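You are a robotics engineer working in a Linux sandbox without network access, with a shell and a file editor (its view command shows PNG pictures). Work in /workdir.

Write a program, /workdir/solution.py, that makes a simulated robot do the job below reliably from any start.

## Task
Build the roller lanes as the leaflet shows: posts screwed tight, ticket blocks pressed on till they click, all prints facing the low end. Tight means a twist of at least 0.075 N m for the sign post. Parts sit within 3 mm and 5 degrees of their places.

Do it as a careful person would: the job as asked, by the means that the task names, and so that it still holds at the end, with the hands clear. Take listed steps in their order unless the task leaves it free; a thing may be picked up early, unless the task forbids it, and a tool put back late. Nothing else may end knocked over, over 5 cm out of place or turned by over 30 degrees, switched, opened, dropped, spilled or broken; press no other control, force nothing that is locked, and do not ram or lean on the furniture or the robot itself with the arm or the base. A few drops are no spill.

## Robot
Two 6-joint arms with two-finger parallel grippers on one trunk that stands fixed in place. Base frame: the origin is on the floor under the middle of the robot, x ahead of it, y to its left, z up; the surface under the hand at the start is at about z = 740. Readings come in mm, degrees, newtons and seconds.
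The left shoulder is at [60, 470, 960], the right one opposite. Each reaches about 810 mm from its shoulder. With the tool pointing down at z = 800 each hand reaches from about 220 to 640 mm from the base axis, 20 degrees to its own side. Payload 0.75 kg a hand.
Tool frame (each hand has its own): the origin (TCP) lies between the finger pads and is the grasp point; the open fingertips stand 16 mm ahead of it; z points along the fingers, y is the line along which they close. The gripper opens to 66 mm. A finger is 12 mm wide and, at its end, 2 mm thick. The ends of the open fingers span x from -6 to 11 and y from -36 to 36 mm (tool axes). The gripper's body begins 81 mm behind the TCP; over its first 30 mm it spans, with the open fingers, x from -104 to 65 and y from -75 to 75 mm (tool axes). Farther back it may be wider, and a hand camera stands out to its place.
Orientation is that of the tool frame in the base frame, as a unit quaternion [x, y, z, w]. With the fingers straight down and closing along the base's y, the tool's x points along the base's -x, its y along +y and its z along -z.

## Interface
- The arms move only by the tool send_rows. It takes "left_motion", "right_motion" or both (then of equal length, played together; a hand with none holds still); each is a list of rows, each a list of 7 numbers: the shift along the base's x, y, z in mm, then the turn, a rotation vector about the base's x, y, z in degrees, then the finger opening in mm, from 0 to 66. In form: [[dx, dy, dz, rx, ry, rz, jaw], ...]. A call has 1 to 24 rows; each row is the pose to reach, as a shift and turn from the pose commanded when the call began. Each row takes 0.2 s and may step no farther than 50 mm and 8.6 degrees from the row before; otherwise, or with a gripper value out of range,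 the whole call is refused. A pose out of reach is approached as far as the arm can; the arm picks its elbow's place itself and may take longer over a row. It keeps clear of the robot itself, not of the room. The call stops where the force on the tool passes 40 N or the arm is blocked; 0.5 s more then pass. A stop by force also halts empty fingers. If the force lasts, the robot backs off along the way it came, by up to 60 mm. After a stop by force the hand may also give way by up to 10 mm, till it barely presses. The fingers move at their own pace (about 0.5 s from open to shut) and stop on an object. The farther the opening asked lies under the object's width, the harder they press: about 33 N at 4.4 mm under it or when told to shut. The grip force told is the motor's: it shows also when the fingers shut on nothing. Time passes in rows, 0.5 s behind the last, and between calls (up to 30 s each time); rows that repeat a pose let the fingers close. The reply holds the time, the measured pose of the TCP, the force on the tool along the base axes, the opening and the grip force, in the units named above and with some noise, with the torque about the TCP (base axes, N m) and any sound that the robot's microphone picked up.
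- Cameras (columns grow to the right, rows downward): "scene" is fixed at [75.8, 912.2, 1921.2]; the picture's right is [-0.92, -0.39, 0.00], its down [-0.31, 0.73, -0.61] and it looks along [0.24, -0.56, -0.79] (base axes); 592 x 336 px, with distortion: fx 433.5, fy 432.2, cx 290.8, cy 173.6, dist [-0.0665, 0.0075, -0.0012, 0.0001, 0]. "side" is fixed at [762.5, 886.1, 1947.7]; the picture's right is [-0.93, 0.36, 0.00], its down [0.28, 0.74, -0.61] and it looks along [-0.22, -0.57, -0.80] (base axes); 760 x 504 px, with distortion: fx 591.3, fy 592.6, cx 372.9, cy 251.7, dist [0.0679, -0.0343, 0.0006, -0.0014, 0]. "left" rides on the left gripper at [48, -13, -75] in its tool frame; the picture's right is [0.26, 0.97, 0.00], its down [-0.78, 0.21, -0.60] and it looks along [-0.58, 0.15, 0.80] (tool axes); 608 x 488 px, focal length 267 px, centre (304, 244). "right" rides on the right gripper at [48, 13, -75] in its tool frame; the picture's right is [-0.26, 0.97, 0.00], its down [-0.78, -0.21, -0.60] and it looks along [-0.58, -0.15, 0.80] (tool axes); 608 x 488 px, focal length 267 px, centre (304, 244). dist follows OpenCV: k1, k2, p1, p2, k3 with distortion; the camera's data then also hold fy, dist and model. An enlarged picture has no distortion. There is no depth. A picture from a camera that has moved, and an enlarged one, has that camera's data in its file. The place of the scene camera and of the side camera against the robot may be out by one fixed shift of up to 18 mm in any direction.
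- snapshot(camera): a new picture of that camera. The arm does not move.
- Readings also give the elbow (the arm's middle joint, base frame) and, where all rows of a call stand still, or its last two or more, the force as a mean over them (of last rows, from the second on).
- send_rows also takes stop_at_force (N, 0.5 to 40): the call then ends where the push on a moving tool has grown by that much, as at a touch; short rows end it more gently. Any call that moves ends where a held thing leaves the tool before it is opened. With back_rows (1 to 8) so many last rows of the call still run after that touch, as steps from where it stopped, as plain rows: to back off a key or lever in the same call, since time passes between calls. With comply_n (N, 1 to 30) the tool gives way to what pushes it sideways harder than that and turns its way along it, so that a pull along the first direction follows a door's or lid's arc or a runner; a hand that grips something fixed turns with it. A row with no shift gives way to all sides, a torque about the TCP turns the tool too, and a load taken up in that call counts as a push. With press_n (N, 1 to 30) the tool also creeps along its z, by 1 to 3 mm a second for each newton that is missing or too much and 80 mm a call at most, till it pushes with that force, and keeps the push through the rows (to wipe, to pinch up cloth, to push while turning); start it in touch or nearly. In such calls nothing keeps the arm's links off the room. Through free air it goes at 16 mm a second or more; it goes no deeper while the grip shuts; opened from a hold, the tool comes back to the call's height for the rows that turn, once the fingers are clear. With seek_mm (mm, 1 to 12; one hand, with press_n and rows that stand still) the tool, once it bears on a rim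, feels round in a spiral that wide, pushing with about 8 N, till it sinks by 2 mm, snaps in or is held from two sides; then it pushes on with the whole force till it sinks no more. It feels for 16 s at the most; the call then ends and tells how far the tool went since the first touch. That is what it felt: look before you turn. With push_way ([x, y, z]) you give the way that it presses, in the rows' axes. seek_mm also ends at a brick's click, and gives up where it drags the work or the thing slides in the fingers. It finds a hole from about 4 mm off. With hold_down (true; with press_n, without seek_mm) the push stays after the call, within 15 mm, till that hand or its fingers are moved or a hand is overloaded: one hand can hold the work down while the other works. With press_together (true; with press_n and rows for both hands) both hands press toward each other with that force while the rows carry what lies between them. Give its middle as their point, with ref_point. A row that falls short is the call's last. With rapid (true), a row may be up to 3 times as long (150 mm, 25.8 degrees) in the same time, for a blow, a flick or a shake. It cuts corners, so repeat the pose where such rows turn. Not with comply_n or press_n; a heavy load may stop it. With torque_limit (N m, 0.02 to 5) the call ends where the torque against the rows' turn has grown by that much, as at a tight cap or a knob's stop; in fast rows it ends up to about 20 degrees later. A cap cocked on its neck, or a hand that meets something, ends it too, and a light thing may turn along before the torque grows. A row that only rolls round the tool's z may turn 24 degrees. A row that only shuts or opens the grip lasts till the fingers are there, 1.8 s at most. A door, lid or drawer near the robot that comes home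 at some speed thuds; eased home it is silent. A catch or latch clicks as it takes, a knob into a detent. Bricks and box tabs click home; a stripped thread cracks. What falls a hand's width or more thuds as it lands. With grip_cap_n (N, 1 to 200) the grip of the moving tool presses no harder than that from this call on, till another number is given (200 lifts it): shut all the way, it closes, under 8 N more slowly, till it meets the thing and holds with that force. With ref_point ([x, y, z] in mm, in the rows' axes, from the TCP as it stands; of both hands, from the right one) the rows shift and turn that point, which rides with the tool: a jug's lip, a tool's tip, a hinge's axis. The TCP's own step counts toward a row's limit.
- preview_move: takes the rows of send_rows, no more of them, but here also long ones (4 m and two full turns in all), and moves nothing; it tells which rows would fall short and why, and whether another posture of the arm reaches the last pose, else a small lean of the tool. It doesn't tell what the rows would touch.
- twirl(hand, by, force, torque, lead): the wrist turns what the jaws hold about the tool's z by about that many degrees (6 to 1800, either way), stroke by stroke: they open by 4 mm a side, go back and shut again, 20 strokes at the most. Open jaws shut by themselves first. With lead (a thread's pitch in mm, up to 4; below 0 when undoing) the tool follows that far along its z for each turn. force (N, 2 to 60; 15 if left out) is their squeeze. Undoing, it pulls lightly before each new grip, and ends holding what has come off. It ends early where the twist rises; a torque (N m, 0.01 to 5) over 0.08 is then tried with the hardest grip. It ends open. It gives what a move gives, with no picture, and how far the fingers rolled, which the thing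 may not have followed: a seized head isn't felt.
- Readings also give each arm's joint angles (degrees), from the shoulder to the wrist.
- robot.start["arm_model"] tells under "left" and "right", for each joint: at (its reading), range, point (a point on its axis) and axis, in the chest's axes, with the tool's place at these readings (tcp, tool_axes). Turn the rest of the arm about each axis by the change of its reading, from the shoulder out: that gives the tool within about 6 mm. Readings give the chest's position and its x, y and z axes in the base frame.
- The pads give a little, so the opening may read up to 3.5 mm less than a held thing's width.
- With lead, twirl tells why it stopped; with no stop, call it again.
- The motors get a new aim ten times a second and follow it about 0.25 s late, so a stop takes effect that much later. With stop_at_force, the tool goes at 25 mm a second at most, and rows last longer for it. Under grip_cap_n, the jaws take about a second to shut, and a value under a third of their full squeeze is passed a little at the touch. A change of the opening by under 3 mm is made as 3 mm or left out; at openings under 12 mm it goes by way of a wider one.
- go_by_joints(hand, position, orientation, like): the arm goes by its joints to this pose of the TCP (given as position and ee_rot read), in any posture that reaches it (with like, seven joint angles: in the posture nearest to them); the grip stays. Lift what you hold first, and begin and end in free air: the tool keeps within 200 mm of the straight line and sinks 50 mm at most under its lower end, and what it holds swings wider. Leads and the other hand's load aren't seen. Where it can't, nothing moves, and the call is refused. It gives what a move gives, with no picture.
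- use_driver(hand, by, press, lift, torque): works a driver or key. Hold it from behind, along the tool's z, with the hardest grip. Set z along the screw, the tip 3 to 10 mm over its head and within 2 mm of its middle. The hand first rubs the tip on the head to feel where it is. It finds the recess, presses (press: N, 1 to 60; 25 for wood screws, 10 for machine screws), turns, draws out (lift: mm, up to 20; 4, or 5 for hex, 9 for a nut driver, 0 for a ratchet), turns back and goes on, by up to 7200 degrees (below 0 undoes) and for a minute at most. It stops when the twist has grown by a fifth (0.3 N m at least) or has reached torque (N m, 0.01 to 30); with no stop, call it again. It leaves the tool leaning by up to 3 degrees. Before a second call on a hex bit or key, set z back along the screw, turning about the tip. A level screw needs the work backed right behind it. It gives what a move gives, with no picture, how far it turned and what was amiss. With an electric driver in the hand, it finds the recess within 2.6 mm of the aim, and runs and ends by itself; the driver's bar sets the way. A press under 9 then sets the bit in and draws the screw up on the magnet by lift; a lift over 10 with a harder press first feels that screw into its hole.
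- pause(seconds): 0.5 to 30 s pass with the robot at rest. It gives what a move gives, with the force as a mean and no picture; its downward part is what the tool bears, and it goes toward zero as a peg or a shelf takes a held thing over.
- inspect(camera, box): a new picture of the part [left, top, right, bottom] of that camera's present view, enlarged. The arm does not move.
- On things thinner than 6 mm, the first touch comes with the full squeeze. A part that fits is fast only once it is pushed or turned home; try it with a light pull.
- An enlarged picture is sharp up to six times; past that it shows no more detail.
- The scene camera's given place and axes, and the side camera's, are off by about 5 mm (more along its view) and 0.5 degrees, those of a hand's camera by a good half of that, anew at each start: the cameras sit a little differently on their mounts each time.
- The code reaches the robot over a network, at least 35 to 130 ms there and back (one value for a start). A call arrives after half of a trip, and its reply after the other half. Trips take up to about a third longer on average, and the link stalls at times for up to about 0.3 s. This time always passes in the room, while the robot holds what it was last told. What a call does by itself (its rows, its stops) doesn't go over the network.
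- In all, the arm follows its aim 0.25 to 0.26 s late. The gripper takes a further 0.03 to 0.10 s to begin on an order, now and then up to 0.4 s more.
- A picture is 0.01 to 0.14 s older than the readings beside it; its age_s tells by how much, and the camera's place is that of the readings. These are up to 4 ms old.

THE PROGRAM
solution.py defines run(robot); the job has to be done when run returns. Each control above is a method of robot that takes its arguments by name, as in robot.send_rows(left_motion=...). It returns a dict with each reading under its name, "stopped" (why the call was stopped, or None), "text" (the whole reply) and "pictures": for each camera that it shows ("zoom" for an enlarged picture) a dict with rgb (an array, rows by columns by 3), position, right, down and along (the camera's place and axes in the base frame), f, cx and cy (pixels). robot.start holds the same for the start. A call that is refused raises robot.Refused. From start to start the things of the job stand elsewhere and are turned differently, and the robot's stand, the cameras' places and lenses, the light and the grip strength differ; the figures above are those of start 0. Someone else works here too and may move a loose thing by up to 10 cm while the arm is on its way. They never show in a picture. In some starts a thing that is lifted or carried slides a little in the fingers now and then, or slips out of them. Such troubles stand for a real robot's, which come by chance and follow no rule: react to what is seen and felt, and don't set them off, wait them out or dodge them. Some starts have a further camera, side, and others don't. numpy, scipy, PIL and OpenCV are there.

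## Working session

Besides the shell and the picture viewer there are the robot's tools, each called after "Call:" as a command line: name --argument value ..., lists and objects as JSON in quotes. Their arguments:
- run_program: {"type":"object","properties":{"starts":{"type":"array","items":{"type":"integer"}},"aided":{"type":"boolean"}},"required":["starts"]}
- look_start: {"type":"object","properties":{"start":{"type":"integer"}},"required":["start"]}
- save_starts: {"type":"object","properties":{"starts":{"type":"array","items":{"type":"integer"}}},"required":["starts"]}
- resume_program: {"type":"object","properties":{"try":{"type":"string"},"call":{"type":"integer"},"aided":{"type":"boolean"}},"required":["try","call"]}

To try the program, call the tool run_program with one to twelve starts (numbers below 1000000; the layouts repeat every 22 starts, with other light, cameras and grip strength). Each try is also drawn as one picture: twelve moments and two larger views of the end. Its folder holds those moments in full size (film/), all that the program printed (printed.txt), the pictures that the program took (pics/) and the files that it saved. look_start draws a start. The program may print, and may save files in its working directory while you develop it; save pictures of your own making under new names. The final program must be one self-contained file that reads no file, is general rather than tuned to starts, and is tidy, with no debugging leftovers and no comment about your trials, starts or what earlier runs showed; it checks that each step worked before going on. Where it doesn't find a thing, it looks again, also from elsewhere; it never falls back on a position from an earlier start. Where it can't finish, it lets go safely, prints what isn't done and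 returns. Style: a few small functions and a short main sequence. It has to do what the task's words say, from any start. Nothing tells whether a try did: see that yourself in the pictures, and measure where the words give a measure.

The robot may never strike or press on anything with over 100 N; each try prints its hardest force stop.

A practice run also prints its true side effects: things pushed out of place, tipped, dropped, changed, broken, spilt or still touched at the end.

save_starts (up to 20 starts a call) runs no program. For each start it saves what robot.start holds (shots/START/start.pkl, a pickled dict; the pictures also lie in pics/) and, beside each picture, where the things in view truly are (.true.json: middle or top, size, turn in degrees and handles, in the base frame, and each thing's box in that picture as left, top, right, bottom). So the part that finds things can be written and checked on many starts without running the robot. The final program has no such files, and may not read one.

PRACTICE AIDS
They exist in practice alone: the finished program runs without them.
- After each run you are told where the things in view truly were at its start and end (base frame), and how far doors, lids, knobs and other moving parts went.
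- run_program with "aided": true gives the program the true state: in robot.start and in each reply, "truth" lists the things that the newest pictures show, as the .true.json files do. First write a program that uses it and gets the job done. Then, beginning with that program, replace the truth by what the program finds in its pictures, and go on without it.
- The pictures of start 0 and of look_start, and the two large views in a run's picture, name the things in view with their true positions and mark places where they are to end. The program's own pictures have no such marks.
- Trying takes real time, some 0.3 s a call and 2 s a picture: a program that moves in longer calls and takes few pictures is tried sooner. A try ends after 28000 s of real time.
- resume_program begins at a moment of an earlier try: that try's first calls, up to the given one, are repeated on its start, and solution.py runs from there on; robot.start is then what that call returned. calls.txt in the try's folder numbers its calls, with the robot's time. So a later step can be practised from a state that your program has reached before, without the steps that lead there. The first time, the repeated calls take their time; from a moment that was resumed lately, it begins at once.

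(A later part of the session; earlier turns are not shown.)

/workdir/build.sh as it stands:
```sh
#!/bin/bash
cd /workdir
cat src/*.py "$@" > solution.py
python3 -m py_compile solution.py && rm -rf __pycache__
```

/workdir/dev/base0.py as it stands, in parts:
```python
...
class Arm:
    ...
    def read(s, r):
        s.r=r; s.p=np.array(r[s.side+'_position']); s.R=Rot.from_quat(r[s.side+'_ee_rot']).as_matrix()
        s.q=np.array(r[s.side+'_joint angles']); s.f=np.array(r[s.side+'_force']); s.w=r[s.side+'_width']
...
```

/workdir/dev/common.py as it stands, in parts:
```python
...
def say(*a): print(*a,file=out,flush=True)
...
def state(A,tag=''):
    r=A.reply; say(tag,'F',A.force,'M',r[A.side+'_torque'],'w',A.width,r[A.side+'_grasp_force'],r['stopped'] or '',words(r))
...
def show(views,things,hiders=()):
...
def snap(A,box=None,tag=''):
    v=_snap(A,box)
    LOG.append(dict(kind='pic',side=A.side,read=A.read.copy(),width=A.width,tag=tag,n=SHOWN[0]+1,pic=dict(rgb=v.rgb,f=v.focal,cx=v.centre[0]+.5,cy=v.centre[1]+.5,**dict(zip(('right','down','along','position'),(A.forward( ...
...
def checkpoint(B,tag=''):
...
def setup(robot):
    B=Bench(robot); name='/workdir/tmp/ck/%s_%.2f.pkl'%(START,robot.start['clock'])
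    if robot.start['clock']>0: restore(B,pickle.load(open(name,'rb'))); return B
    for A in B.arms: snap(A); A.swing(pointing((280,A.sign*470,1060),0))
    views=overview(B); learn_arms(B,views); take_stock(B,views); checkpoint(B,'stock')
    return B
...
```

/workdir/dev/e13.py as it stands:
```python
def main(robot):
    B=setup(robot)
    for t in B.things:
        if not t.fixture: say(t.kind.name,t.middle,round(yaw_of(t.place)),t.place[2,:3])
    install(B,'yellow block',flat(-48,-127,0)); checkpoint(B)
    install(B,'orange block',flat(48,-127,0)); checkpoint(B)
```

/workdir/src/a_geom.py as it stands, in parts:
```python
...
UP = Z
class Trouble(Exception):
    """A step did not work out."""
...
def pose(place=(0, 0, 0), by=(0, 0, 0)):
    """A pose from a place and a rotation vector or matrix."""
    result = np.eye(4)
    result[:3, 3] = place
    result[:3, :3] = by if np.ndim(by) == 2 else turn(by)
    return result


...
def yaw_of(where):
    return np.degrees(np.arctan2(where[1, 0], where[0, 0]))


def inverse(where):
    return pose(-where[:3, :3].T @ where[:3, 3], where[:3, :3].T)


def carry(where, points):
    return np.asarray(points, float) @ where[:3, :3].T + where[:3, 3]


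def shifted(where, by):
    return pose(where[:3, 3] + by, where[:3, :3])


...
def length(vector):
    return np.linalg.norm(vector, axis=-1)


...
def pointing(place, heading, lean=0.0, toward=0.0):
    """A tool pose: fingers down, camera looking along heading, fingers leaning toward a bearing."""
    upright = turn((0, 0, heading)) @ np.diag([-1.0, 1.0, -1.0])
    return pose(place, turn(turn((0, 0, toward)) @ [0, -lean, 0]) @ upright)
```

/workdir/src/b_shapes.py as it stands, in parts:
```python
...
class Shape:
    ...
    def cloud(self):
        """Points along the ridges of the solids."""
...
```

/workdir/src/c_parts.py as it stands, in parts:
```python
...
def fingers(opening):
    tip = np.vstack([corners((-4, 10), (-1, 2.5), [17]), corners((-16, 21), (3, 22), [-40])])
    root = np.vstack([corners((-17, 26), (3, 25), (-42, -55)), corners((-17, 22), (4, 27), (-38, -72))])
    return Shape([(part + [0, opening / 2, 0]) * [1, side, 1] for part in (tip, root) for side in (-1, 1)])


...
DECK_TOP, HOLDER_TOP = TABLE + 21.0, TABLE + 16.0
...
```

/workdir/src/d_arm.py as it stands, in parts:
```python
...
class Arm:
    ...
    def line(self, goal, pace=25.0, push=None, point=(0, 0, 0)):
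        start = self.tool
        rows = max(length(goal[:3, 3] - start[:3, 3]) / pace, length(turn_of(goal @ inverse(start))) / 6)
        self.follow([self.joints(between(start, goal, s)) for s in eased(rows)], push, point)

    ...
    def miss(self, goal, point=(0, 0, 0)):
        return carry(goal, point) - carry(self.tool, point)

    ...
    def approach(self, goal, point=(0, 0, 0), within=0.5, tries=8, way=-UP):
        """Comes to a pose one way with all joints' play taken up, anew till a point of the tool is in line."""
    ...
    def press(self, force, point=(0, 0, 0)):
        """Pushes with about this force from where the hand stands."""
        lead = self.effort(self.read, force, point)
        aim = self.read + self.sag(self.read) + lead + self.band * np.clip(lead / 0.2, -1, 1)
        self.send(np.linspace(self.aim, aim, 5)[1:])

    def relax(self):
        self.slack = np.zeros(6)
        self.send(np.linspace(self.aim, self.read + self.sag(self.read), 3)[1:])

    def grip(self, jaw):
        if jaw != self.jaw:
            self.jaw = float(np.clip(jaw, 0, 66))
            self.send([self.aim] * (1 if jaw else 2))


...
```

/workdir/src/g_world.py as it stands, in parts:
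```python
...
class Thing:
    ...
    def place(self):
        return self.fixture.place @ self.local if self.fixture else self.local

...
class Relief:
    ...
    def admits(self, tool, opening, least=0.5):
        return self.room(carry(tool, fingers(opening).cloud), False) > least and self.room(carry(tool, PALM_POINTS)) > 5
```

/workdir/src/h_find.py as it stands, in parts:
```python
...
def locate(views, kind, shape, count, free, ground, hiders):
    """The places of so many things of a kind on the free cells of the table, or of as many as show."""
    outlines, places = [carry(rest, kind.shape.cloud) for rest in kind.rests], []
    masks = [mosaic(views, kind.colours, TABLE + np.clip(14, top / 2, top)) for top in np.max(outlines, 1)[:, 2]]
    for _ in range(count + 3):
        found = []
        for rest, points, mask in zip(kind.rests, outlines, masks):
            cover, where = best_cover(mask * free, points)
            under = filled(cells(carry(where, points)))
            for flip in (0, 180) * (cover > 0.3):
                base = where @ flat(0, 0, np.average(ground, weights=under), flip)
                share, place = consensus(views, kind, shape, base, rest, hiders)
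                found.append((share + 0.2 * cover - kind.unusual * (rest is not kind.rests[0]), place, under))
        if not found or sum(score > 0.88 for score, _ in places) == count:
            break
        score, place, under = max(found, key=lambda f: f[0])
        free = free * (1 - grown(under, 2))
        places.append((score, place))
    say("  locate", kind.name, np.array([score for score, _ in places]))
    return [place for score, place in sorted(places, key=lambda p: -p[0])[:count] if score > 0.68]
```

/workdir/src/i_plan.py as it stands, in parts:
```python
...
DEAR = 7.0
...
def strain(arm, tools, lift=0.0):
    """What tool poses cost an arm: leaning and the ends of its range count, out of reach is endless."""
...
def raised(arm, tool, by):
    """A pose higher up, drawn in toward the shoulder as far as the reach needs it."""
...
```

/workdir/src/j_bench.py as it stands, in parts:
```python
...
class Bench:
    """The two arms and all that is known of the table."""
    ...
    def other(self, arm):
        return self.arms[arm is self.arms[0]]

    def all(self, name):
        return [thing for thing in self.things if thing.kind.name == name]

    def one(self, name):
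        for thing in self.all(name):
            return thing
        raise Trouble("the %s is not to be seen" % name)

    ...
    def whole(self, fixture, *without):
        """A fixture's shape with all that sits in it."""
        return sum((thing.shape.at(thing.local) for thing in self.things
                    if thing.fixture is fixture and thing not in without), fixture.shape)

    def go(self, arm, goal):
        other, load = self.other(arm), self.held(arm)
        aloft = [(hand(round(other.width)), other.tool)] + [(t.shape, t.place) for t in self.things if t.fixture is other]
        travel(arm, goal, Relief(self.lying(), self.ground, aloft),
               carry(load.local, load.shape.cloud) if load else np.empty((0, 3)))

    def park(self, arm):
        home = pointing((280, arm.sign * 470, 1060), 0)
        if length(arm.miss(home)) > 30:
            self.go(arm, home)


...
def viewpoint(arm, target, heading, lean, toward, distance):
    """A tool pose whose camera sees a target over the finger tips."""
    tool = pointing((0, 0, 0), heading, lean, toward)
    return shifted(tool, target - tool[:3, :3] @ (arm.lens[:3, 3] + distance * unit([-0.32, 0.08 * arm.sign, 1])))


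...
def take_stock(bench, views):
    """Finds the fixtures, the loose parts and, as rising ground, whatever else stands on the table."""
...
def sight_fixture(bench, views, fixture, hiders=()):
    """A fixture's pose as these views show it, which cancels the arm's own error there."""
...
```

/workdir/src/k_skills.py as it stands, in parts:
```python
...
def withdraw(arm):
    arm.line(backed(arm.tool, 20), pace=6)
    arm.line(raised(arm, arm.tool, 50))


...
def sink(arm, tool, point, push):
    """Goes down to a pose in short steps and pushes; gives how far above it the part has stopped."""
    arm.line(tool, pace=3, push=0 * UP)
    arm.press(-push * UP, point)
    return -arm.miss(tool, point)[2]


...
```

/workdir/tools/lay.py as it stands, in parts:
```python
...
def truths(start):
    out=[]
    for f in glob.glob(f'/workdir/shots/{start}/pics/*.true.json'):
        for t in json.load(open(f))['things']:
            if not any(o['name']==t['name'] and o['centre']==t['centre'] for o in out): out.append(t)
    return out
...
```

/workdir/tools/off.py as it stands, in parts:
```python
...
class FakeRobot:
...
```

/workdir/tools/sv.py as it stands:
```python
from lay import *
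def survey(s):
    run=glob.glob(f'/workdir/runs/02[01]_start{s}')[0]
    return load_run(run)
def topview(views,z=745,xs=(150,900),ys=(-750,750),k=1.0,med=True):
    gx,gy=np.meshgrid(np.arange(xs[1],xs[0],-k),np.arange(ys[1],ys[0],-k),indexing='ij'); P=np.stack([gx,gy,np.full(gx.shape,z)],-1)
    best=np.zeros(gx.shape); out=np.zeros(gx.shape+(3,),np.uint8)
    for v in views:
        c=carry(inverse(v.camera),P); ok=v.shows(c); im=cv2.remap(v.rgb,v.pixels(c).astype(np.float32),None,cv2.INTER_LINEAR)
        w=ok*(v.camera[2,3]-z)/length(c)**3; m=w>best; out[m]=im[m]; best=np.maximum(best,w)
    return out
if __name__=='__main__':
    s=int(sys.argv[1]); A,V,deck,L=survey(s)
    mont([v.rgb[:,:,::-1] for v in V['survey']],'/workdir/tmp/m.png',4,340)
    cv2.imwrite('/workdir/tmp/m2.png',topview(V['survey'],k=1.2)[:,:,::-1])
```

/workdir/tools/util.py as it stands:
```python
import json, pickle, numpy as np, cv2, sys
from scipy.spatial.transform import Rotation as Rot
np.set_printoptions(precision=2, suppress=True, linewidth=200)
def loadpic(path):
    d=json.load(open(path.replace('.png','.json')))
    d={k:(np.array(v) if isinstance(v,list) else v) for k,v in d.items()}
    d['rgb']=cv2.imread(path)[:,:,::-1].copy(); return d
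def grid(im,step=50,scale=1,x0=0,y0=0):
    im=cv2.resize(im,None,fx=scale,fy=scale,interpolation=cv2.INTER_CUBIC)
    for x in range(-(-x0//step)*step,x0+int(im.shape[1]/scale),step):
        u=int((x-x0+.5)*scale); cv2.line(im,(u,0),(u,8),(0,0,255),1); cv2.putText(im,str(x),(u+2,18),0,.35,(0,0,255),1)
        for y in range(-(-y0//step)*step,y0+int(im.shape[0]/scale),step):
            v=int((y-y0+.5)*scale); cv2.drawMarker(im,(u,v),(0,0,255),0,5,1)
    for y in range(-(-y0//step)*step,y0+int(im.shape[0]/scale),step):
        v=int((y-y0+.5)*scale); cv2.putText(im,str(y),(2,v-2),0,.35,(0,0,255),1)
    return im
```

```bash
cd /workdir && sed -i 's/for flip in (0, 180) \* (cover > 0.3):/for flip in (0, 180) if cover > 0.3 else ():/' src/h_find.py && cat tools/lay.py | head -30 && cat > tools/t40.py <<'EOF'
from sv import *
import off
def stock(s):
    A,V,deck,L=survey(s); B=Bench(FakeRobot(s)); B.arms=[A['left'],A['right']]; t0=time.time()
    take_stock(B,V['survey']); T=truths(s); g=lambda n:[t for t in T if t['name']==n]
    d=g('lane deck')[0]; o=B.one('deck').place[:3,3]-np.r_[d['centre'][:2],DECK_TOP]
    err=lambda n,m:[round(min(length((t.middle-o-x['centre'])[:2]) for t in B.all(m))) if B.all(m) else None for x in g(n)]
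    print(s,'deck',o[:2].round(),round((yaw_of(B.one('deck').place)-d['yaw']+180)%360-180),'rails',err('side rail','rail'),'rollers',len(B.all('roller')),err('roller','roller'),'hdr',err('header sign','header'),[round((yaw_of(t.place)-g('header sign')[0]['yaw']+180)%360-180) for t in B.all('header')],[(t.kind.name[0],t.place[2,:3].round().tolist()) for t in B.things if 'block' in t.kind.name],'%.0fs'%(time.time()-t0),flush=True)
    pickle.dump(dict(things=[(t.kind.name,t.local,t.fixture and t.fixture.kind.name) for t in B.things],ground=B.ground,table=B.table),open(f'/workdir/tmp/stock_{s}.pkl','wb'))
    return B
if __name__=='__main__':
    for s in map(int,sys.argv[1:]):
        try: stock(s)
        except Trouble as e: print(s,e)
EOF
cd tools; export OMP_NUM_THREADS=1; (python3 t40.py 0 1 2 3 4 5 6 7 8 9 > ../tmp/a.txt 2>&1 & python3 t40.py 10 11 12 13 14 15 16 17 18 19 > ../tmp/b.txt 2>&1; wait); cat ../tmp/a.txt ../tmp/b.txt; cat ../runs/023_start4/out.txt
```

```text
from off import *
def truths(start):
    out=[]
    for f in glob.glob(f'/workdir/shots/{start}/pics/*.true.json'):
        for t in json.load(open(f))['things']:
            if not any(o['name']==t['name'] and o['centre']==t['centre'] for o in out): out.append(t)
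    return out
if __name__=='__main__':
    names={}
    for s in range(20):
        T=truths(s); d=[t for t in T if t['name']=='lane deck'][0]
        for t in T: names[t['name']]=names.get(t['name'],0)+1
        row=[]
        for t in T:
            if t['name']=='roller' or 'block' in t['name']:
                c=np.array(t['centre'][:2]); r=[length(c-[60,y]) for y in (470,-470)]; i=int(np.argmin(r)); b=np.degrees(np.arctan2(c[1]-(470,-470)[i],c[0]-60))
                if min(r)>585: row.append('%s%s(%d,%d)r%d off%d'%(t['name'][0],'LR'[i],*c,min(r),abs((t['yaw']-b+90)%180-90)))
        front=[(t['name'][0],*map(int,t['centre'][:2])) for t in T if (t['name']=='roller' or 'block' in t['name']) and t['centre'][0]<d['centre'][0]-100 and abs(t['centre'][1]-d['centre'][1])<170]
        print(s,sum(t['name']=='roller' for t in T),sum('block' in t['name'] for t in T),' '.join(row),'| front',front)
    print(names)
    print([(s,t['tilt'],t['foot_top_z']) for s in range(20) for t in truths(s) if 'block' in t['name']])
0 deck [1. 6.] 0 rails [3, 4, 4] rollers 8 [4, 4, 3, 2, 3, 2, 5, 3] hdr [6] [0] [('y', [-0.0, 1.0, -0.0]), ('o', [0.0, 1.0, 0.0])] 22s
1 deck [3. 3.] 0 rails [3, 3, 3] rollers 8 [2, 4, 4, 2, 4, 3, 5, 2] hdr [5] [0] [('y', [0.0, 1.0, -0.0]), ('o', [-0.0, 1.0, 0.0])] 22s
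2 deck [-4. -3.] -1 rails [1, 2, 2] rollers 8 [5, 4, 5, 6, 5, 4, 3, 1] hdr [5] [-1] [('y', [0.0, 1.0, 0.0]), ('o', [0.0, 1.0, -0.0])] 21s
3 deck [-1.  2.] 0 rails [2, 2, 2] rollers 8 [2, 2, 2, 2, 1, 2, 1, 3] hdr [2] [0] [('y', [0.0, 1.0, -0.0]), ('o', [-0.0, 1.0, 0.0])] 21s
4 deck [ 2. -2.] 0 rails [1, 2, 1] rollers 8 [4, 4, 7, 3, 4, 4, 2, 6] hdr [5] [0] [('y', [0.0, 1.0, -0.0]), ('o', [0.0, 1.0, -0.0])] 23s
5 deck [ 5. -4.] -1 rails [3, 3, 4] rollers 8 [4, 5, 5, 3, 4, 2, 3, 3] hdr [8] [0] [('y', [-0.0, 1.0, -0.0]), ('o', [0.0, 1.0, 0.0])] 23s
6 deck [ 1. -7.] 0 rails [3, 4, 5] rollers 8 [5, 4, 5, 6, 3, 4, 3, 6] hdr [4] [-1] [('y', [0.0, 1.0, 0.0]), ('o', [0.0, 1.0, -0.0])] 24s
7 deck [-1.  1.] 0 rails [1, 1, 1] rollers 8 [2, 3, 1, 1, 1, 2, 1, 2] hdr [2] [1] [('y', [0.0, 1.0, 0.0]), ('o', [0.0, 1.0, 0.0])] 23s
8 deck [7. 4.] 0 rails [1, 1, 1] rollers 8 [3, 2, 1, 1, 3, 1, 1, 1] hdr [3] [0] [('y', [-0.0, 1.0, -0.0]), ('o', [-0.0, 1.0, -0.0])] 23s
9 deck [-2.  1.] 1 rails [1, 1, 1] rollers 8 [3, 4, 2, 3, 1, 2, 4, 2] hdr [3] [0] [('y', [-0.0, 1.0, -0.0]), ('o', [0.0, 1.0, 0.0])] 23s
10 deck [-5. -0.] -1 rails [3, 3, 3] rollers 8 [4, 2, 3, 5, 3, 1, 1, 4] hdr [4] [0] [('y', [-0.0, 1.0, 0.0]), ('o', [0.0, 1.0, 0.0])] 22s
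11 deck [-2.  3.] 0 rails [0, 0, 1] rollers 8 [3, 3, 3, 3, 2, 3, 3, 2] hdr [1] [0] [('y', [0.0, 1.0, 0.0]), ('o', [0.0, 1.0, -0.0])] 21s
12 deck [-2.  7.] 0 rails [1, 2, 2] rollers 8 [3, 5, 6, 6, 5, 3, 3, 4] hdr [2] [-178] [('y', [0.0, 0.0, 1.0]), ('o', [-0.0, 1.0, 0.0])] 22s
13 deck [-4.  4.] 0 rails [1, 1, 1] rollers 8 [3, 2, 4, 3, 3, 6, 2, 2] hdr [1] [0] [('y', [0.0, 1.0, -0.0]), ('o', [0.0, 1.0, -0.0])] 22s
14 deck [ 1. -5.] -1 rails [2, 3, 4] rollers 8 [7, 4, 3, 3, 4, 2, 2, 2] hdr [3] [-1] [('y', [0.0, 1.0, -0.0]), ('o', [0.0, 1.0, 0.0])] 22s
15 deck [1. 2.] 0 rails [1, 1, 0] rollers 8 [4, 3, 2, 2, 2, 2, 3, 4] hdr [1] [0] [('y', [-0.0, 1.0, -0.0]), ('o', [0.0, 1.0, 0.0])] 23s
16 deck [ 1. -1.] 0 rails [1, 1, 2] rollers 8 [2, 0, 1, 1, 2, 2, 1, 1] hdr [1] [-1] [('y', [0.0, 1.0, -0.0]), ('o', [0.0, 1.0, -0.0])] 24s
17 deck [-0. -2.] 0 rails [1, 2, 2] rollers 8 [3, 4, 5, 3, 4, 2, 2, 3] hdr [4] [0] [('y', [0.0, 1.0, -0.0]), ('o', [0.0, 1.0, 0.0])] 23s
18 deck [-5.  1.] 0 rails [1, 1, 1] rollers 8 [2, 3, 2, 1, 0, 1, 2, 2] hdr [1] [0] [('y', [0.0, 1.0, 0.0]), ('o', [-0.0, 1.0, -0.0])] 24s
19 deck [ 4. -5.] 0 rails [2, 3, 3] rollers 8 [5, 5, 5, 5, 2, 3, 3, 6] hdr [8] [-1] [('y', [-0.0, 1.0, 0.0]), ('o', [-0.0, 1.0, 0.0])] 23s
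  flip 3675 4025 [0.85 0.83 0.52 0.51 0.86 0.78 0.65 0.51 0.77 0.78 0.86 0.87 0.87 0.88 0.84 0.84 0.82 0.78 0.85 0.88]
  calibrated [1.29 1.9  3.32 1.42 2.16 2.38 2.4  1.87 2.55 2.25 1.63 2.48 2.31 2.87 2.19 2.01]
  flip 4314 3868 [0.96 0.96 0.96 0.93 0.92 0.89 0.95 0.94 0.84 0.89 0.95 0.98 0.94 0.96 0.9  0.92 0.92 0.98 0.93 0.95]
  calibrated [1.4  2.21 2.55 2.78 3.6  1.37 3.02 1.4  2.69 2.27 2.58 1.79 2.62 2.26 1.85 2.67 2.42 2.98 2.64 2.12]
Traceback (most recent call last):
  File "solution.py", line 1499, in run
    try: main(Spy(robot))
         ~~~~^^^^^^^^^^^^
  File "solution.py", line 1503, in main
    B=setup(robot)
  File "solution.py", line 1491, in setup
    views=overview(B); learn_arms(B,views); take_stock(B,views); checkpoint(B,'stock')
                                            ~~~~~~~~~~^^^^^^^^^
  File "solution.py", line 1177, in take_stock
    find_fixture(bench, views, kind, free * (ground == TABLE))
    ~~~~~~~~~~~~^^^^^^^^^^^^^^^^^^^^^^^^^^^^^^^^^^^^^^^^^^^^^^
  File "solution.py", line 1192, in find_fixture
    places = locate(views, kind, bench.whole(fixture), 1, free, heights([]), ())
  File "solution.py", line 875, in locate
    for flip in (0, 180) * (cover > 0.3):
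                ~~~~~~~~~^~~~~~~~~~~~~~~
TypeError: can't multiply sequence by non-int of type 'numpy.bool'
```

```bash
cd /workdir && ./build.sh dev/common.py dev/e13.py
```

```text
(no output)
```

Call:
run_program --starts '[4]'

```text
start 4: the program ran to its end; ended at 93 s after 73 calls; force stops 0; side effects: none; picture: runs/024_start4/film.png
truly, at the start (base frame, mm): lane deck middle [403.0, 80.0, 756.0], turned -88.0 degrees; side rail middle [430.0, -131.0, 778.0], turned -82.0 degrees; side rail middle [437.0, -181.0, 778.0], turned -82.0 degrees; side rail middle [443.0, -231.0, 778.0], turned -82.0 degrees; roller middle [273.0, 265.0, 751.0], turned 97.0 degrees; roller middle [386.0, 461.0, 757.0], turned -88.0 degrees; roller middle [298.0, 499.0, 755.0], turned 36.0 degrees; roller middle [614.0, 309.0, 751.0], turned 95.0 degrees; roller middle [337.0, 335.0, 757.0], turned -88.0 degrees; roller middle [389.0, 337.0, 757.0], turned -88.0 degrees; roller middle [505.0, 227.0, 751.0], turned -179.0 degrees; roller middle [434.0, 605.0, 751.0], turned -134.0 degrees; front stop middle [371.0, -326.0, 774.0], turned -82.0 degrees; front stop middle [420.0, -320.0, 774.0], turned -82.0 degrees; header sign middle [695.0, -75.0, 765.0], turned 17.0 degrees; sign post middle [491.0, -285.0, 815.0], turned -82.0 degrees
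truly, at the end (base frame, mm): lane deck middle [403.0, 80.0, 756.0], turned -88.0 degrees; side rail middle [430.0, -131.0, 778.0], turned -82.0 degrees; side rail middle [437.0, -181.0, 778.0], turned -82.0 degrees; side rail middle [443.0, -231.0, 778.0], turned -82.0 degrees; roller middle [273.0, 265.0, 751.0], turned 97.0 degrees; roller middle [386.0, 461.0, 757.0], turned -88.0 degrees; roller middle [298.0, 499.0, 755.0], turned 36.0 degrees; roller middle [614.0, 309.0, 751.0], turned 95.0 degrees; roller middle [337.0, 335.0, 757.0], turned -88.0 degrees; roller middle [389.0, 337.0, 757.0], turned -88.0 degrees; roller middle [505.0, 227.0, 751.0], turned -179.0 degrees; roller middle [434.0, 605.0, 751.0], turned -134.0 degrees; front stop middle [371.0, -326.0, 774.0], turned -82.0 degrees; front stop middle [420.0, -320.0, 774.0], turned -82.0 degrees; header sign middle [695.0, -75.0, 765.0], turned 17.0 degrees; sign post middle [491.0, -285.0, 815.0], turned -82.0 degrees
    ~~~~~~~~~~^^^^^^^^^^^
  File "solution.py", line 1474, in checkpoint
    robot=B.robot; say('== call',CALLS[0],'clock',robot.last['clock'],'real %.0f'%(time.time()-T0),tag); keep=[(A.reply,) for A in B.arms]
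                                                  ~~~~~~~~~~^^^^^^^^^
KeyError: 'clock'
```

```bash
cd /workdir && cat runs/024_start4/out.txt | cut -c1-260
```

```text
  flip 3545 3856 [0.85 0.84 0.54 0.48 0.58 0.78 0.61 0.54 0.73 0.51 0.85 0.89 0.88 0.87 0.84 0.84 0.82 0.83 0.87 0.87]
  calibrated [1.66 2.09 1.43 2.1  2.99 2.02 1.94 2.56 2.26 0.87 1.71 2.62 2.3  2.27]
  flip 4342 3845 [0.97 0.97 0.97 0.92 0.92 0.89 0.96 0.94 0.89 0.89 0.97 0.98 0.94 0.96 0.94 0.94 0.91 0.98 0.94 0.95]
  calibrated [1.32 2.42 2.18 2.37 3.23 1.27 2.67 1.29 2.23 2.44 3.76 1.76 2.04 2.73 2.42 0.99 1.97 2.71 3.   2.34]
  locate deck [1.08]
  locate mat [1.08]
  locate holder [1.05]
  locate yellow block [1.2]
  locate orange block [1.29]
  locate header [1.]
  locate roller [0.99 1.04 1.   1.   1.06 1.01 1.03 0.98]
Traceback (most recent call last):
  File "solution.py", line 1499, in run
    try: main(Spy(robot))
         ~~~~^^^^^^^^^^^^
  File "solution.py", line 1503, in main
    B=setup(robot)
  File "solution.py", line 1491, in setup
    views=overview(B); learn_arms(B,views); take_stock(B,views); checkpoint(B,'stock')
                                                                 ~~~~~~~~~~^^^^^^^^^^^
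  File "solution.py", line 1474, in checkpoint
    robot=B.robot; say('== call',CALLS[0],'clock',robot.last['clock'],'real %.0f'%(time.time()-T0),tag); keep=[(A.reply,) for A in B.arms]
                                                  ~~~~~~~~~~^^^^^^^^^
KeyError: 'clock'
```

```bash
cd /workdir && python3 - <<'EOF'
p='dev/common.py'; s=open(p).read()
s=s.replace("    robot=B.robot; say('== call'","    robot=B.robot\n    if 'clock' not in robot.last: robot.pause(seconds=0.5)\n    say('== call'")
open(p,'w').write(s)
EOF
./build.sh dev/common.py dev/e13.py
```

```text
(no output)
```

Call:
run_program --starts '[4]'

```text
start 4: the program ran to its end; ended at 286 s after 167 calls; force stops 0; side effects: none; picture: runs/025_start4/film.png
truly, at the start (base frame, mm): lane deck middle [403.0, 80.0, 756.0], turned -88.0 degrees; side rail middle [430.0, -131.0, 778.0], turned -82.0 degrees; side rail middle [437.0, -181.0, 778.0], turned -82.0 degrees; side rail middle [443.0, -231.0, 778.0], turned -82.0 degrees; roller middle [273.0, 265.0, 751.0], turned 97.0 degrees; roller middle [386.0, 461.0, 757.0], turned -88.0 degrees; roller middle [298.0, 499.0, 755.0], turned 36.0 degrees; roller middle [614.0, 309.0, 751.0], turned 95.0 degrees; roller middle [337.0, 335.0, 757.0], turned -88.0 degrees; roller middle [389.0, 337.0, 757.0], turned -88.0 degrees; roller middle [505.0, 227.0, 751.0], turned -179.0 degrees; roller middle [434.0, 605.0, 751.0], turned -134.0 degrees; front stop middle [371.0, -326.0, 774.0], turned -82.0 degrees; front stop middle [420.0, -320.0, 774.0], turned -82.0 degrees; header sign middle [695.0, -75.0, 765.0], turned 17.0 degrees; sign post middle [491.0, -285.0, 815.0], turned -82.0 degrees
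truly, at the end (base frame, mm): lane deck middle [403.0, 80.0, 756.0], turned -88.0 degrees; side rail middle [430.0, -131.0, 778.0], turned -82.0 degrees; side rail middle [437.0, -181.0, 778.0], turned -82.0 degrees; side rail middle [443.0, -231.0, 778.0], turned -82.0 degrees; roller middle [273.0, 265.0, 751.0], turned 97.0 degrees; roller middle [386.0, 461.0, 757.0], turned -88.0 degrees; roller middle [298.0, 499.0, 755.0], turned 36.0 degrees; roller middle [614.0, 309.0, 751.0], turned 95.0 degrees; roller middle [337.0, 335.0, 757.0], turned -88.0 degrees; roller middle [389.0, 337.0, 757.0], turned -88.0 degrees; roller middle [505.0, 227.0, 751.0], turned -179.0 degrees; roller middle [434.0, 605.0, 751.0], turned -134.0 degrees; front stop middle [420.0, -320.0, 774.0], turned -82.0 degrees; header sign middle [695.0, -75.0, 765.0], turned 17.0 degrees; sign post middle [491.0, -285.0, 815.0], turned -82.0 degrees; yellow ticket block middle [275.0, 122.0, 778.0], turned -88.0 degrees
```

```bash
cd /workdir && cat runs/025_start4/out.txt | cut -c1-260 | tail -n +12
```

```text
== call 74 clock 123.6 real 94 stock
deck [404.29  77.83 759.  ] -88 [-0.  0.  1.]
mat [417.6  397.98 741.26] -179 [0. 0. 1.]
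holder [ 444.41 -243.33  748.  ] -83 [-0.  0.  1.]
yellow block [633.43 475.53 748.56] -63 [ 0.01  1.   -0.  ]
orange block [566.48 405.38 748.27] -84 [ 0.  1. -0.]
header [694.7  -79.59 765.61] 17 [-0.01  0.    1.  ]
roller [391.46 459.54 755.75] -89 [-0.  0.  1.]
roller [508.14 224.7  750.61] -179 [0. 0. 1.]
roller [341.48 334.93 755.75] 91 [-0.  0.  1.]
roller [393.66 335.68 755.8 ] -89 [0. 0. 1.]
roller [440.86 602.94 750.49] -134 [ 0. -0.  1.]
roller [276.71 265.68 750.49] 96 [-0.  0.  1.]
roller [304.74 501.56 752.33] 37 [0.01 0.   1.  ]
roller [617.4  304.41 750.61] 95 [-0. -0.  1.]
  part yellow block 0.88 214 [ 3.03  3.7  -5.85  1.63  0.69  0.5 ] [0.12 0.25 0.29 0.15 0.39 0.33]
    [s001]
  marks [ 1.86 -0.14 -1.86  0.14]
plan yellow block [638.09 474.47 742.71] 5.5 left [15  0] [-22.37  14.4   16.    89.75   7.85   7.85]
  part yellow block 1.00 113 [-3.22 -2.47  2.5  -2.47 -0.34  0.08] [0.13 0.07 0.43 0.45 1.23 0.2 ]
    [s002]
  at grip [ 0.18  0.18 -0.5 ]
  shut F [-12.1  -2.    3. ] M [0.03, 0.06, -0.03] w 31.7 26.1  
  lifted F [-1.6  0.6 -5.4] M [0.0, -0.22, 0.06] w 31.7 26.2  
  held yellow block 0.91 122 [-1.84 -0.67  0.38 -0.18  1.3   3.87] [0.22 0.14 0.25 0.32 0.75 0.24]
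    [s003]
hand over inf 1.5709877888603039 [270.  15. 985. 145.  -0.   0.] [  22.4     0.     24.78   -0.   -160.     -0.  ]
  part yellow block 0.95 53 [ 2.44 -2.05  1.45  0.22 -0.31 -2.55] [0.46 0.63 0.49 0.78 1.04 1.28]
    [s004]
  at grip [-0.49 -0.58 -2.21]
  shut F [-6.2 -6.2  0.6] M [-0.01, 0.02, 0.05] w 17.3 26.5  
  has it F [-6.2 -6.2  0.6] M [-0.01, 0.02, 0.05] w 17.3 26.5  
insert right 0.6
  held yellow block 0.81 218 [-1.75  1.96  3.67 -0.21  4.72 -2.25] [0.3  0.08 0.4  0.08 0.78 0.13]
    [s005]
  fixture deck 0.89 114 [ 1.14 -1.02  0.09 -0.16  0.09  0.11] [0.2  0.08 0.69 0.34 0.22 0.08]
    [s006]
  over [  0.34   0.33 -13.63] [ 0.21  0.02 -0.04]
  entered -0.28977302400949156 [-0.52  1.36  0.29] [-2.4 -4.7  2. ]
  sunk -1.8 [-0.28  0.52  1.79] F [-4.  -8.6 15.4] M [0.41, -0.23, -0.03] w 16.9 26.1  
== call 117 clock 202.9 real 146 
  part orange block 0.79 225 [ 2.52  1.53 -2.3   0.4  -0.26 -0.4 ] [0.04 0.17 0.17 0.14 0.18 0.16]
    [s007]
  marks [ 1.4 -0.6 -1.4  0.6]
  part orange block 0.97 239 [ 1.33  2.36 -3.16  0.88  0.9   0.65] [0.06 0.14 0.24 0.15 0.41 0.24]
    [s008]
  marks [ 1.26 -0.74 -1.26  0.74]
  part orange block 0.99 242 [ 0.36  2.16 -2.79  0.61 -0.51  0.  ] [0.05 0.1  0.22 0.15 0.45 0.21]
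    [s009]
  marks [ 1.55 -0.45 -1.55  0.45]
plan orange block [568.66 405.25 745.48] 4.2 left [0 0] [-20.5  15.   16.   90.   -0.   -0. ]
  part orange block 1.00 99 [-0.44 -0.57  0.58 -0.67  0.83  0.24] [0.08 0.19 0.42 1.22 0.5  0.22]
    [s010]
  at grip [ 0.34 -1.95  0.77]
  shut F [0.2 0.3 3.8] M [0.06, 0.25, -0.03] w 31.0 25.8  
  lifted F [-1.  -0.2 -5.8] M [0.05, -0.24, -0.02] w 31.0 26.4  
hand over inf 1.278863404716884 [270.    15.   985.   101.86 -37.08 -13.68] [  16.58    0.     26.34 -179.32    0.     15.69]
  part orange block 0.89 93 [ 1.71 -2.32  1.37 -0.01 -1.43  0.07] [0.27 0.24 0.64 0.32 0.36 0.23]
    [s011]
  at grip [-0.64  0.22 -1.1 ]
  shut F [-1.9 -0.3  2.1] M [-0.19, 0.1, -0.01] w 16.9 25.9  
  has it F [-1.9 -0.3  2.1] M [-0.19, 0.1, -0.01] w 16.9 25.9  
insert right 0.3
  held orange block 0.96 175 [ 0.18  0.15  0.74 -0.13 -1.3  -0.15] [0.06 0.07 0.14 0.28 0.12 0.13]
    [s012]
  fixture deck 0.86 167 [-0.54 -0.36  0.23 -0.02  0.17 -0.09] [0.1  0.09 0.16 0.09 0.1  0.06]
    [s013]
  over [  0.25   0.18 -15.27] [ 0.13  0.07 -0.19]
  entered 7.473697139638148 [ 2.14  0.93 -7.47] [2.1 3.4 7.8]
  sunk -0.1 [-0.09  0.1   0.15] F [-1.3 -3.8 12.8] M [0.43, -0.12, -0.06] w 16.9 25.8  
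== call 167 clock 286.4 real 203 
```

```bash
cd /workdir && cat tools/mont.py; cat > tools/ss.py <<'EOF'
import sys,glob,cv2,numpy as np
run=glob.glob('/workdir/runs/%03d_start%s'%(int(sys.argv[1].split(':')[0]),(sys.argv[1].split(':')+['*'])[1]))[0]; H=int(sys.argv[2]); W=1400
ims=[]
for n in sys.argv[3:]:
    for k in (range(int(n.split('-')[0]),int(n.split('-')[1])+1) if '-' in n else [int(n)]):
        im=cv2.imread(run+'/s%03d.jpg'%k)
        if im is None: continue
        im=cv2.resize(im,(im.shape[1]*H//im.shape[0],H),interpolation=cv2.INTER_AREA); cv2.putText(im,str(k),(4,18),0,.6,(0,255,255),2); ims.append(im[:,:W])
rows=[[]]
for im in ims:
    if sum(i.shape[1] for i in rows[-1])+im.shape[1]>W: rows.append([])
    rows[-1].append(im)
rows=[np.hstack(r) for r in rows]; w=max(r.shape[1] for r in rows)
cv2.imwrite('/workdir/tmp/m.jpg',np.vstack([np.pad(r,((0,0),(0,w-r.shape[1]),(0,0))) for r in rows]))
EOF
python3 tools/ss.py 25 275 1-13
```

```text
import sys, cv2, numpy as np
def mont(files, out, cols=2, w=760, rot=None):
    ims=[]
    for f in files:
        im=cv2.imread(f) if isinstance(f,str) else f
        if rot: im=cv2.rotate(im,cv2.ROTATE_180)
        h=int(im.shape[0]*w/im.shape[1]); im=cv2.resize(im,(w,h),interpolation=cv2.INTER_AREA if w<im.shape[1] else cv2.INTER_CUBIC)
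        if isinstance(f,str): cv2.putText(im,f.split('/')[-1],(4,14),0,0.45,(0,0,255),1)
        ims.append(im)
    H=max(i.shape[0] for i in ims)
    ims=[cv2.copyMakeBorder(i,0,H-i.shape[0],0,0,0) for i in ims]
    while len(ims)%cols: ims.append(np.zeros_like(ims[0]))
    cv2.imwrite(out,np.vstack([np.hstack(ims[i:i+cols]) for i in range(0,len(ims),cols)]))
if __name__=='__main__':
    a=sys.argv[1:]
    mont(a[3:],a[0],int(a[1]),int(a[2]))
```

View /workdir/tmp/m.jpg

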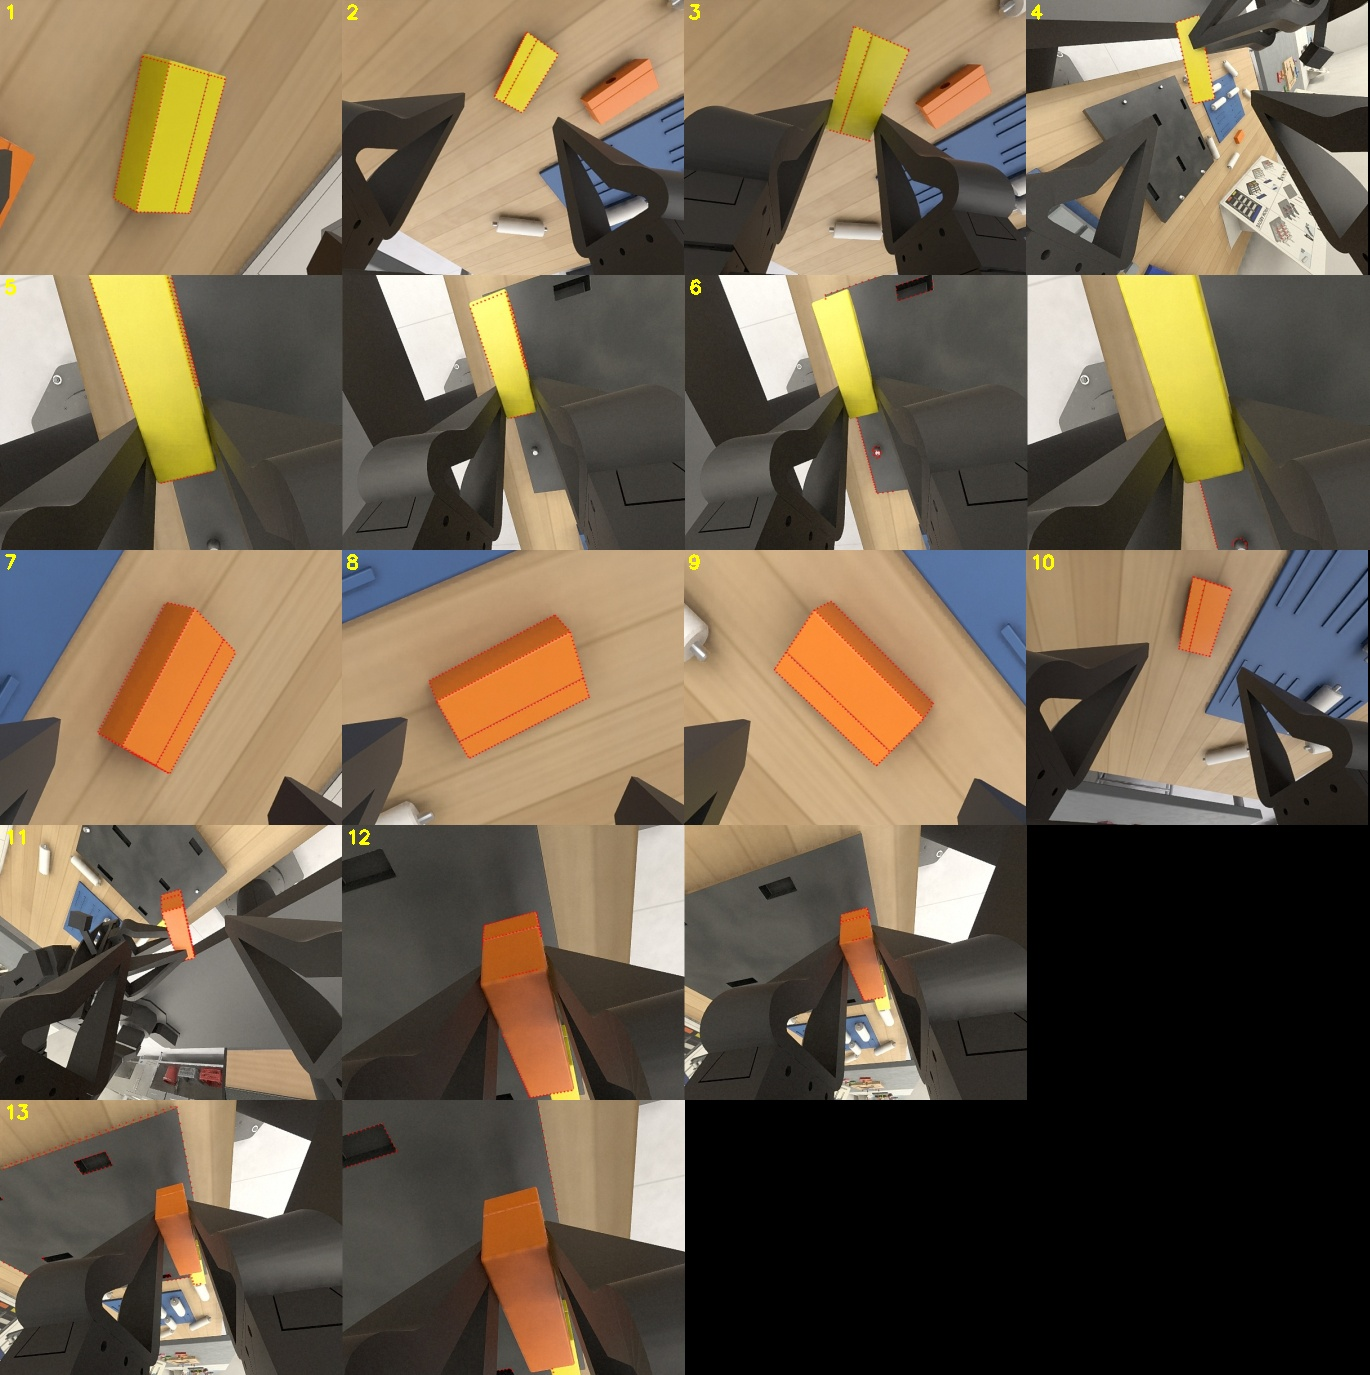

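```bash
cd /workdir && cat >> src/k_skills.py <<'EOF'


def poke(bench, point):
    """The arm and the pose that put the shut fingers' lowest point best on a point."""
    relief, tips, pokes = bench.relief(), fingers(0).cloud[fingers(0).cloud[:, 2] > 16], []
    for heading, lean, toward in itertools.product(range(0, 360, 30), range(0, 61, 10), range(0, 360, 20)):
        tool = pointing(point, heading, lean, toward)
        tip = np.average(tips, 0, np.exp(-2 * tips @ tool[2, :3]))
        tool = tool @ pose(-tip)
        pokes += [(float(strain(arm, tool, 20)), arm, tool, tip) for arm in bench.arms]
    for cost, arm, tool, tip in sorted(pokes, key=lambda p: p[0]):
        if cost < DEAR and relief.admits(shifted(tool, 3 * UP), 0):
            return arm, tool, tip
    raise Trouble("no hand can press there")


def press_home(bench, block):
    """Presses a ticket block down with the finger tips, harder and harder, till it clicks."""
    deck = bench.one("deck")
    arm, tool, tip = poke(bench, carry(block.place, 32 * Z))
    bench.park(bench.other(arm))
    arm.grip(66)
    bench.go(arm, raised(arm, tool, 50))
    tool = inverse(deck.place) @ tool
    tool = sight_fixture(bench, [snap(arm)], deck) @ tool
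    arm.grip(0)
    arm.line(shifted(tool, 15 * UP))
    arm.approach(shifted(tool, 7 * UP), tip, within=1.5, tries=3)
    say("  touch", sink(arm, tool, tip, 4))
    for force in range(8, 33, 4):
        arm.press(-force * UP, tip)
        state(arm, "  press %d %s" % (force, arm.miss(tool, tip)))
        say(arm.reply["text"] if force == 8 else "", list(arm.reply) if force == 8 else "")
        if "click" in arm.reply["text"]:
            break
    arm.relax()
    withdraw(arm)
EOF
cat > dev/e15.py <<'EOF'
def main(robot):
    B=setup(robot)
    for n in ('yellow block','orange block'): press_home(B,B.one(n))
    checkpoint(B)
    A=B.arms[1]; A.grip(66); B.go(A,viewpoint(A,B.one('yellow block').middle+[0,-50,0],0,30,0,250)); show([snap(A)],[(B.whole(B.one('deck')),B.one('deck').place)])
EOF
./build.sh dev/common.py dev/e15.py
```

```text
(no output)
```

Call:
resume_program --try "runs/025_start4" --call 167 --aided true

```text
start 4: the program ran to its end; ended at 315 s after 17 calls; force stops 1, the hardest at 40 N; side effects: none; picture: runs/026_start4/film.png
truly, at the start (base frame, mm): lane deck middle [403.0, 80.0, 756.0], turned -88.0 degrees; side rail middle [430.0, -131.0, 778.0], turned -82.0 degrees; side rail middle [437.0, -181.0, 778.0], turned -82.0 degrees; side rail middle [443.0, -231.0, 778.0], turned -82.0 degrees; roller middle [273.0, 265.0, 751.0], turned 97.0 degrees; roller middle [386.0, 461.0, 757.0], turned -88.0 degrees; roller middle [298.0, 499.0, 755.0], turned 36.0 degrees; roller middle [614.0, 309.0, 751.0], turned 95.0 degrees; roller middle [337.0, 335.0, 757.0], turned -88.0 degrees; roller middle [389.0, 337.0, 757.0], turned -88.0 degrees; roller middle [505.0, 227.0, 751.0], turned -179.0 degrees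; roller middle [434.0, 605.0, 751.0], turned -134.0 degrees; front stop middle [371.0, -326.0, 774.0], turned -82.0 degrees; front stop middle [420.0, -320.0, 774.0], turned -82.0 degrees; header sign middle [695.0, -75.0, 765.0], turned 17.0 degrees; sign post middle [491.0, -285.0, 815.0], turned -82.0 degrees
truly, at the end (base frame, mm): lane deck middle [403.0, 80.0, 756.0], turned -88.0 degrees; side rail middle [430.0, -131.0, 778.0], turned -82.0 degrees; side rail middle [437.0, -181.0, 778.0], turned -82.0 degrees; side rail middle [443.0, -231.0, 778.0], turned -82.0 degrees; roller middle [273.0, 265.0, 751.0], turned 97.0 degrees; roller middle [386.0, 461.0, 757.0], turned -88.0 degrees; roller middle [298.0, 499.0, 755.0], turned 36.0 degrees; roller middle [614.0, 309.0, 751.0], turned 95.0 degrees; roller middle [337.0, 335.0, 757.0], turned -88.0 degrees; roller middle [389.0, 337.0, 757.0], turned -88.0 degrees; roller middle [505.0, 227.0, 751.0], turned -179.0 degrees; roller middle [434.0, 605.0, 751.0], turned -134.0 degrees; front stop middle [371.0, -326.0, 774.0], turned -82.0 degrees; front stop middle [420.0, -320.0, 774.0], turned -82.0 degrees; header sign middle [695.0, -75.0, 765.0], turned 17.0 degrees; sign post middle [491.0, -285.0, 815.0], turned -82.0 degrees
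 345, in heed
    raise Trouble("the %s arm was stopped: %s" % (self.side, reply["stopped"]))
<run_path>.Trouble: the left arm was stopped: stopped in row 4 (left hand): the force on the tool passed its limit at 40 N (the readings are from after the stop); the commanded pose is now the measured one
```

```bash
cd /workdir && cat runs/026_start4/out.txt | cut -c1-260 | grep -v '^truth'
```

```text
  fixture deck 0.77 300 [ 0.91  1.09  0.13 -0.24 -0.03 -0.25] [0.09 0.1  0.22 0.1  0.14 0.05]
    [s001]
  touch -0.3562740997140281
  press 8 [ 0.61 -0.45  0.56] F [-1.1  2.5 15.2] M [-0.22, -0.14, 0.0] w 0.0 17.9  
clock: 306.9
left_position: [276.0, 125.9, 813.0]
left_ee_rot: [0.482, 0.875, -0.021, -0.031]
left_force: [-1.1, 2.5, 15.2]
left_torque: [-0.22, -0.14, 0.0]
left_width: 0.0
left_grasp_force: 17.9
left_joint angles: [56.0, 25.6, 0.0, 104.4, 4.8, 52.2, -4.7]
left_elbow: [162.0, 318.1, 1204.9]
right_position: [276.8, -462.8, 1062.9]
right_ee_rot: [0.043, 0.999, 0.022, 0.009]
right_force: [5.8, -0.1, 1.1]
right_torque: [0.07, -0.21, 0.02]
right_width: 29.9
right_grasp_force: 0.1
right_joint angles: [-0.4, -27.7, 0.0, 115.9, 2.5, 90.7, 4.5]
right_elbow: [-27.0, -469.0, 1252.9]
left joints allow a turn about the tool's z of: [170.0, -180.0]
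chest position: [-0.1, -0.1, 960.2]
chest axes: [[1.0, 0.0, 0.0001], [0.0, 1.0, 0.0001], [-0.0001, -0.0001, 1.0]] ['stopped', 'text', 'clock', 'left_position', 'left_ee_rot', 'left_force', 'left_torque', 'left_width', 'left_grasp_force', 'left_joint angles', 'left_elbow', 'right_position', 'righ
  press 12 [ 0.66 -0.63  0.64] F [-1.2  1.2 19.9] M [0.04, 0.05, -0.07] w 0.0 18.4  
 
    <180> heard: snap
  press 16 [ 0.36 -0.6   1.59] F [-2.5  3.3 21.2] M [-0.26, -0.2, -0.03] w 0.0 18.4  heard: snap
 
  press 20 [ 0.25 -0.58  1.56] F [-3.3  3.3 27.9] M [-0.06, -0.11, -0.06] w 0.0 18.0  
 
  press 24 [ 0.22 -0.63  1.61] F [-4.2  5.7 33.1] M [-0.2, -0.29, -0.05] w 0.0 18.2  
 
  press 28 [ 0.15 -0.58  1.56] F [-2.9  3.8 37.4] M [-0.04, -0.11, -0.07] w 0.0 17.9  
 
    <184> stops so far: 1, the hardest at 40 N | stopped in row 4 (left hand): the force on the tool passed its limit at 40 N (the readings are from after the stop); the commanded pose is now the measured one
Traceback (most recent call last):
  File "solution.py", line 1538, in run
    try: main(Spy(robot))
         ~~~~^^^^^^^^^^^^
  File "solution.py", line 1543, in main
    for n in ('yellow block','orange block'): press_home(B,B.one(n))
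                                              ~~~~~~~~~~^^^^^^^^^^^^
  File "solution.py", line 1469, in press_home
    arm.press(-force * UP, tip)
    ~~~~~~~~~^^^^^^^^^^^^^^^^^^
  File "solution.py", line 423, in press
    self.send(np.linspace(self.aim, aim, 5)[1:])
    ~~~~~~~~~^^^^^^^^^^^^^^^^^^^^^^^^^^^^^^^^^^^
  File "solution.py", line 350, in send
    self.heed(self.robot.send_rows(**{self.side + "_motion": self.rows(aims)}))
    ~~~~~~~~~^^^^^^^^^^^^^^^^^^^^^^^^^^^^^^^^^^^^^^^^^^^^^^^^^^^^^^^^^^^^^^^^^^
  File "solution.py", line 345, in heed
    raise Trouble("the %s arm was stopped: %s" % (self.side, reply["stopped"]))
<run_path>.Trouble: the left arm was stopped: stopped in row 4 (left hand): the force on the tool passed its limit at 40 N (the readings are from after the stop); the commanded pose is now the measured one
```

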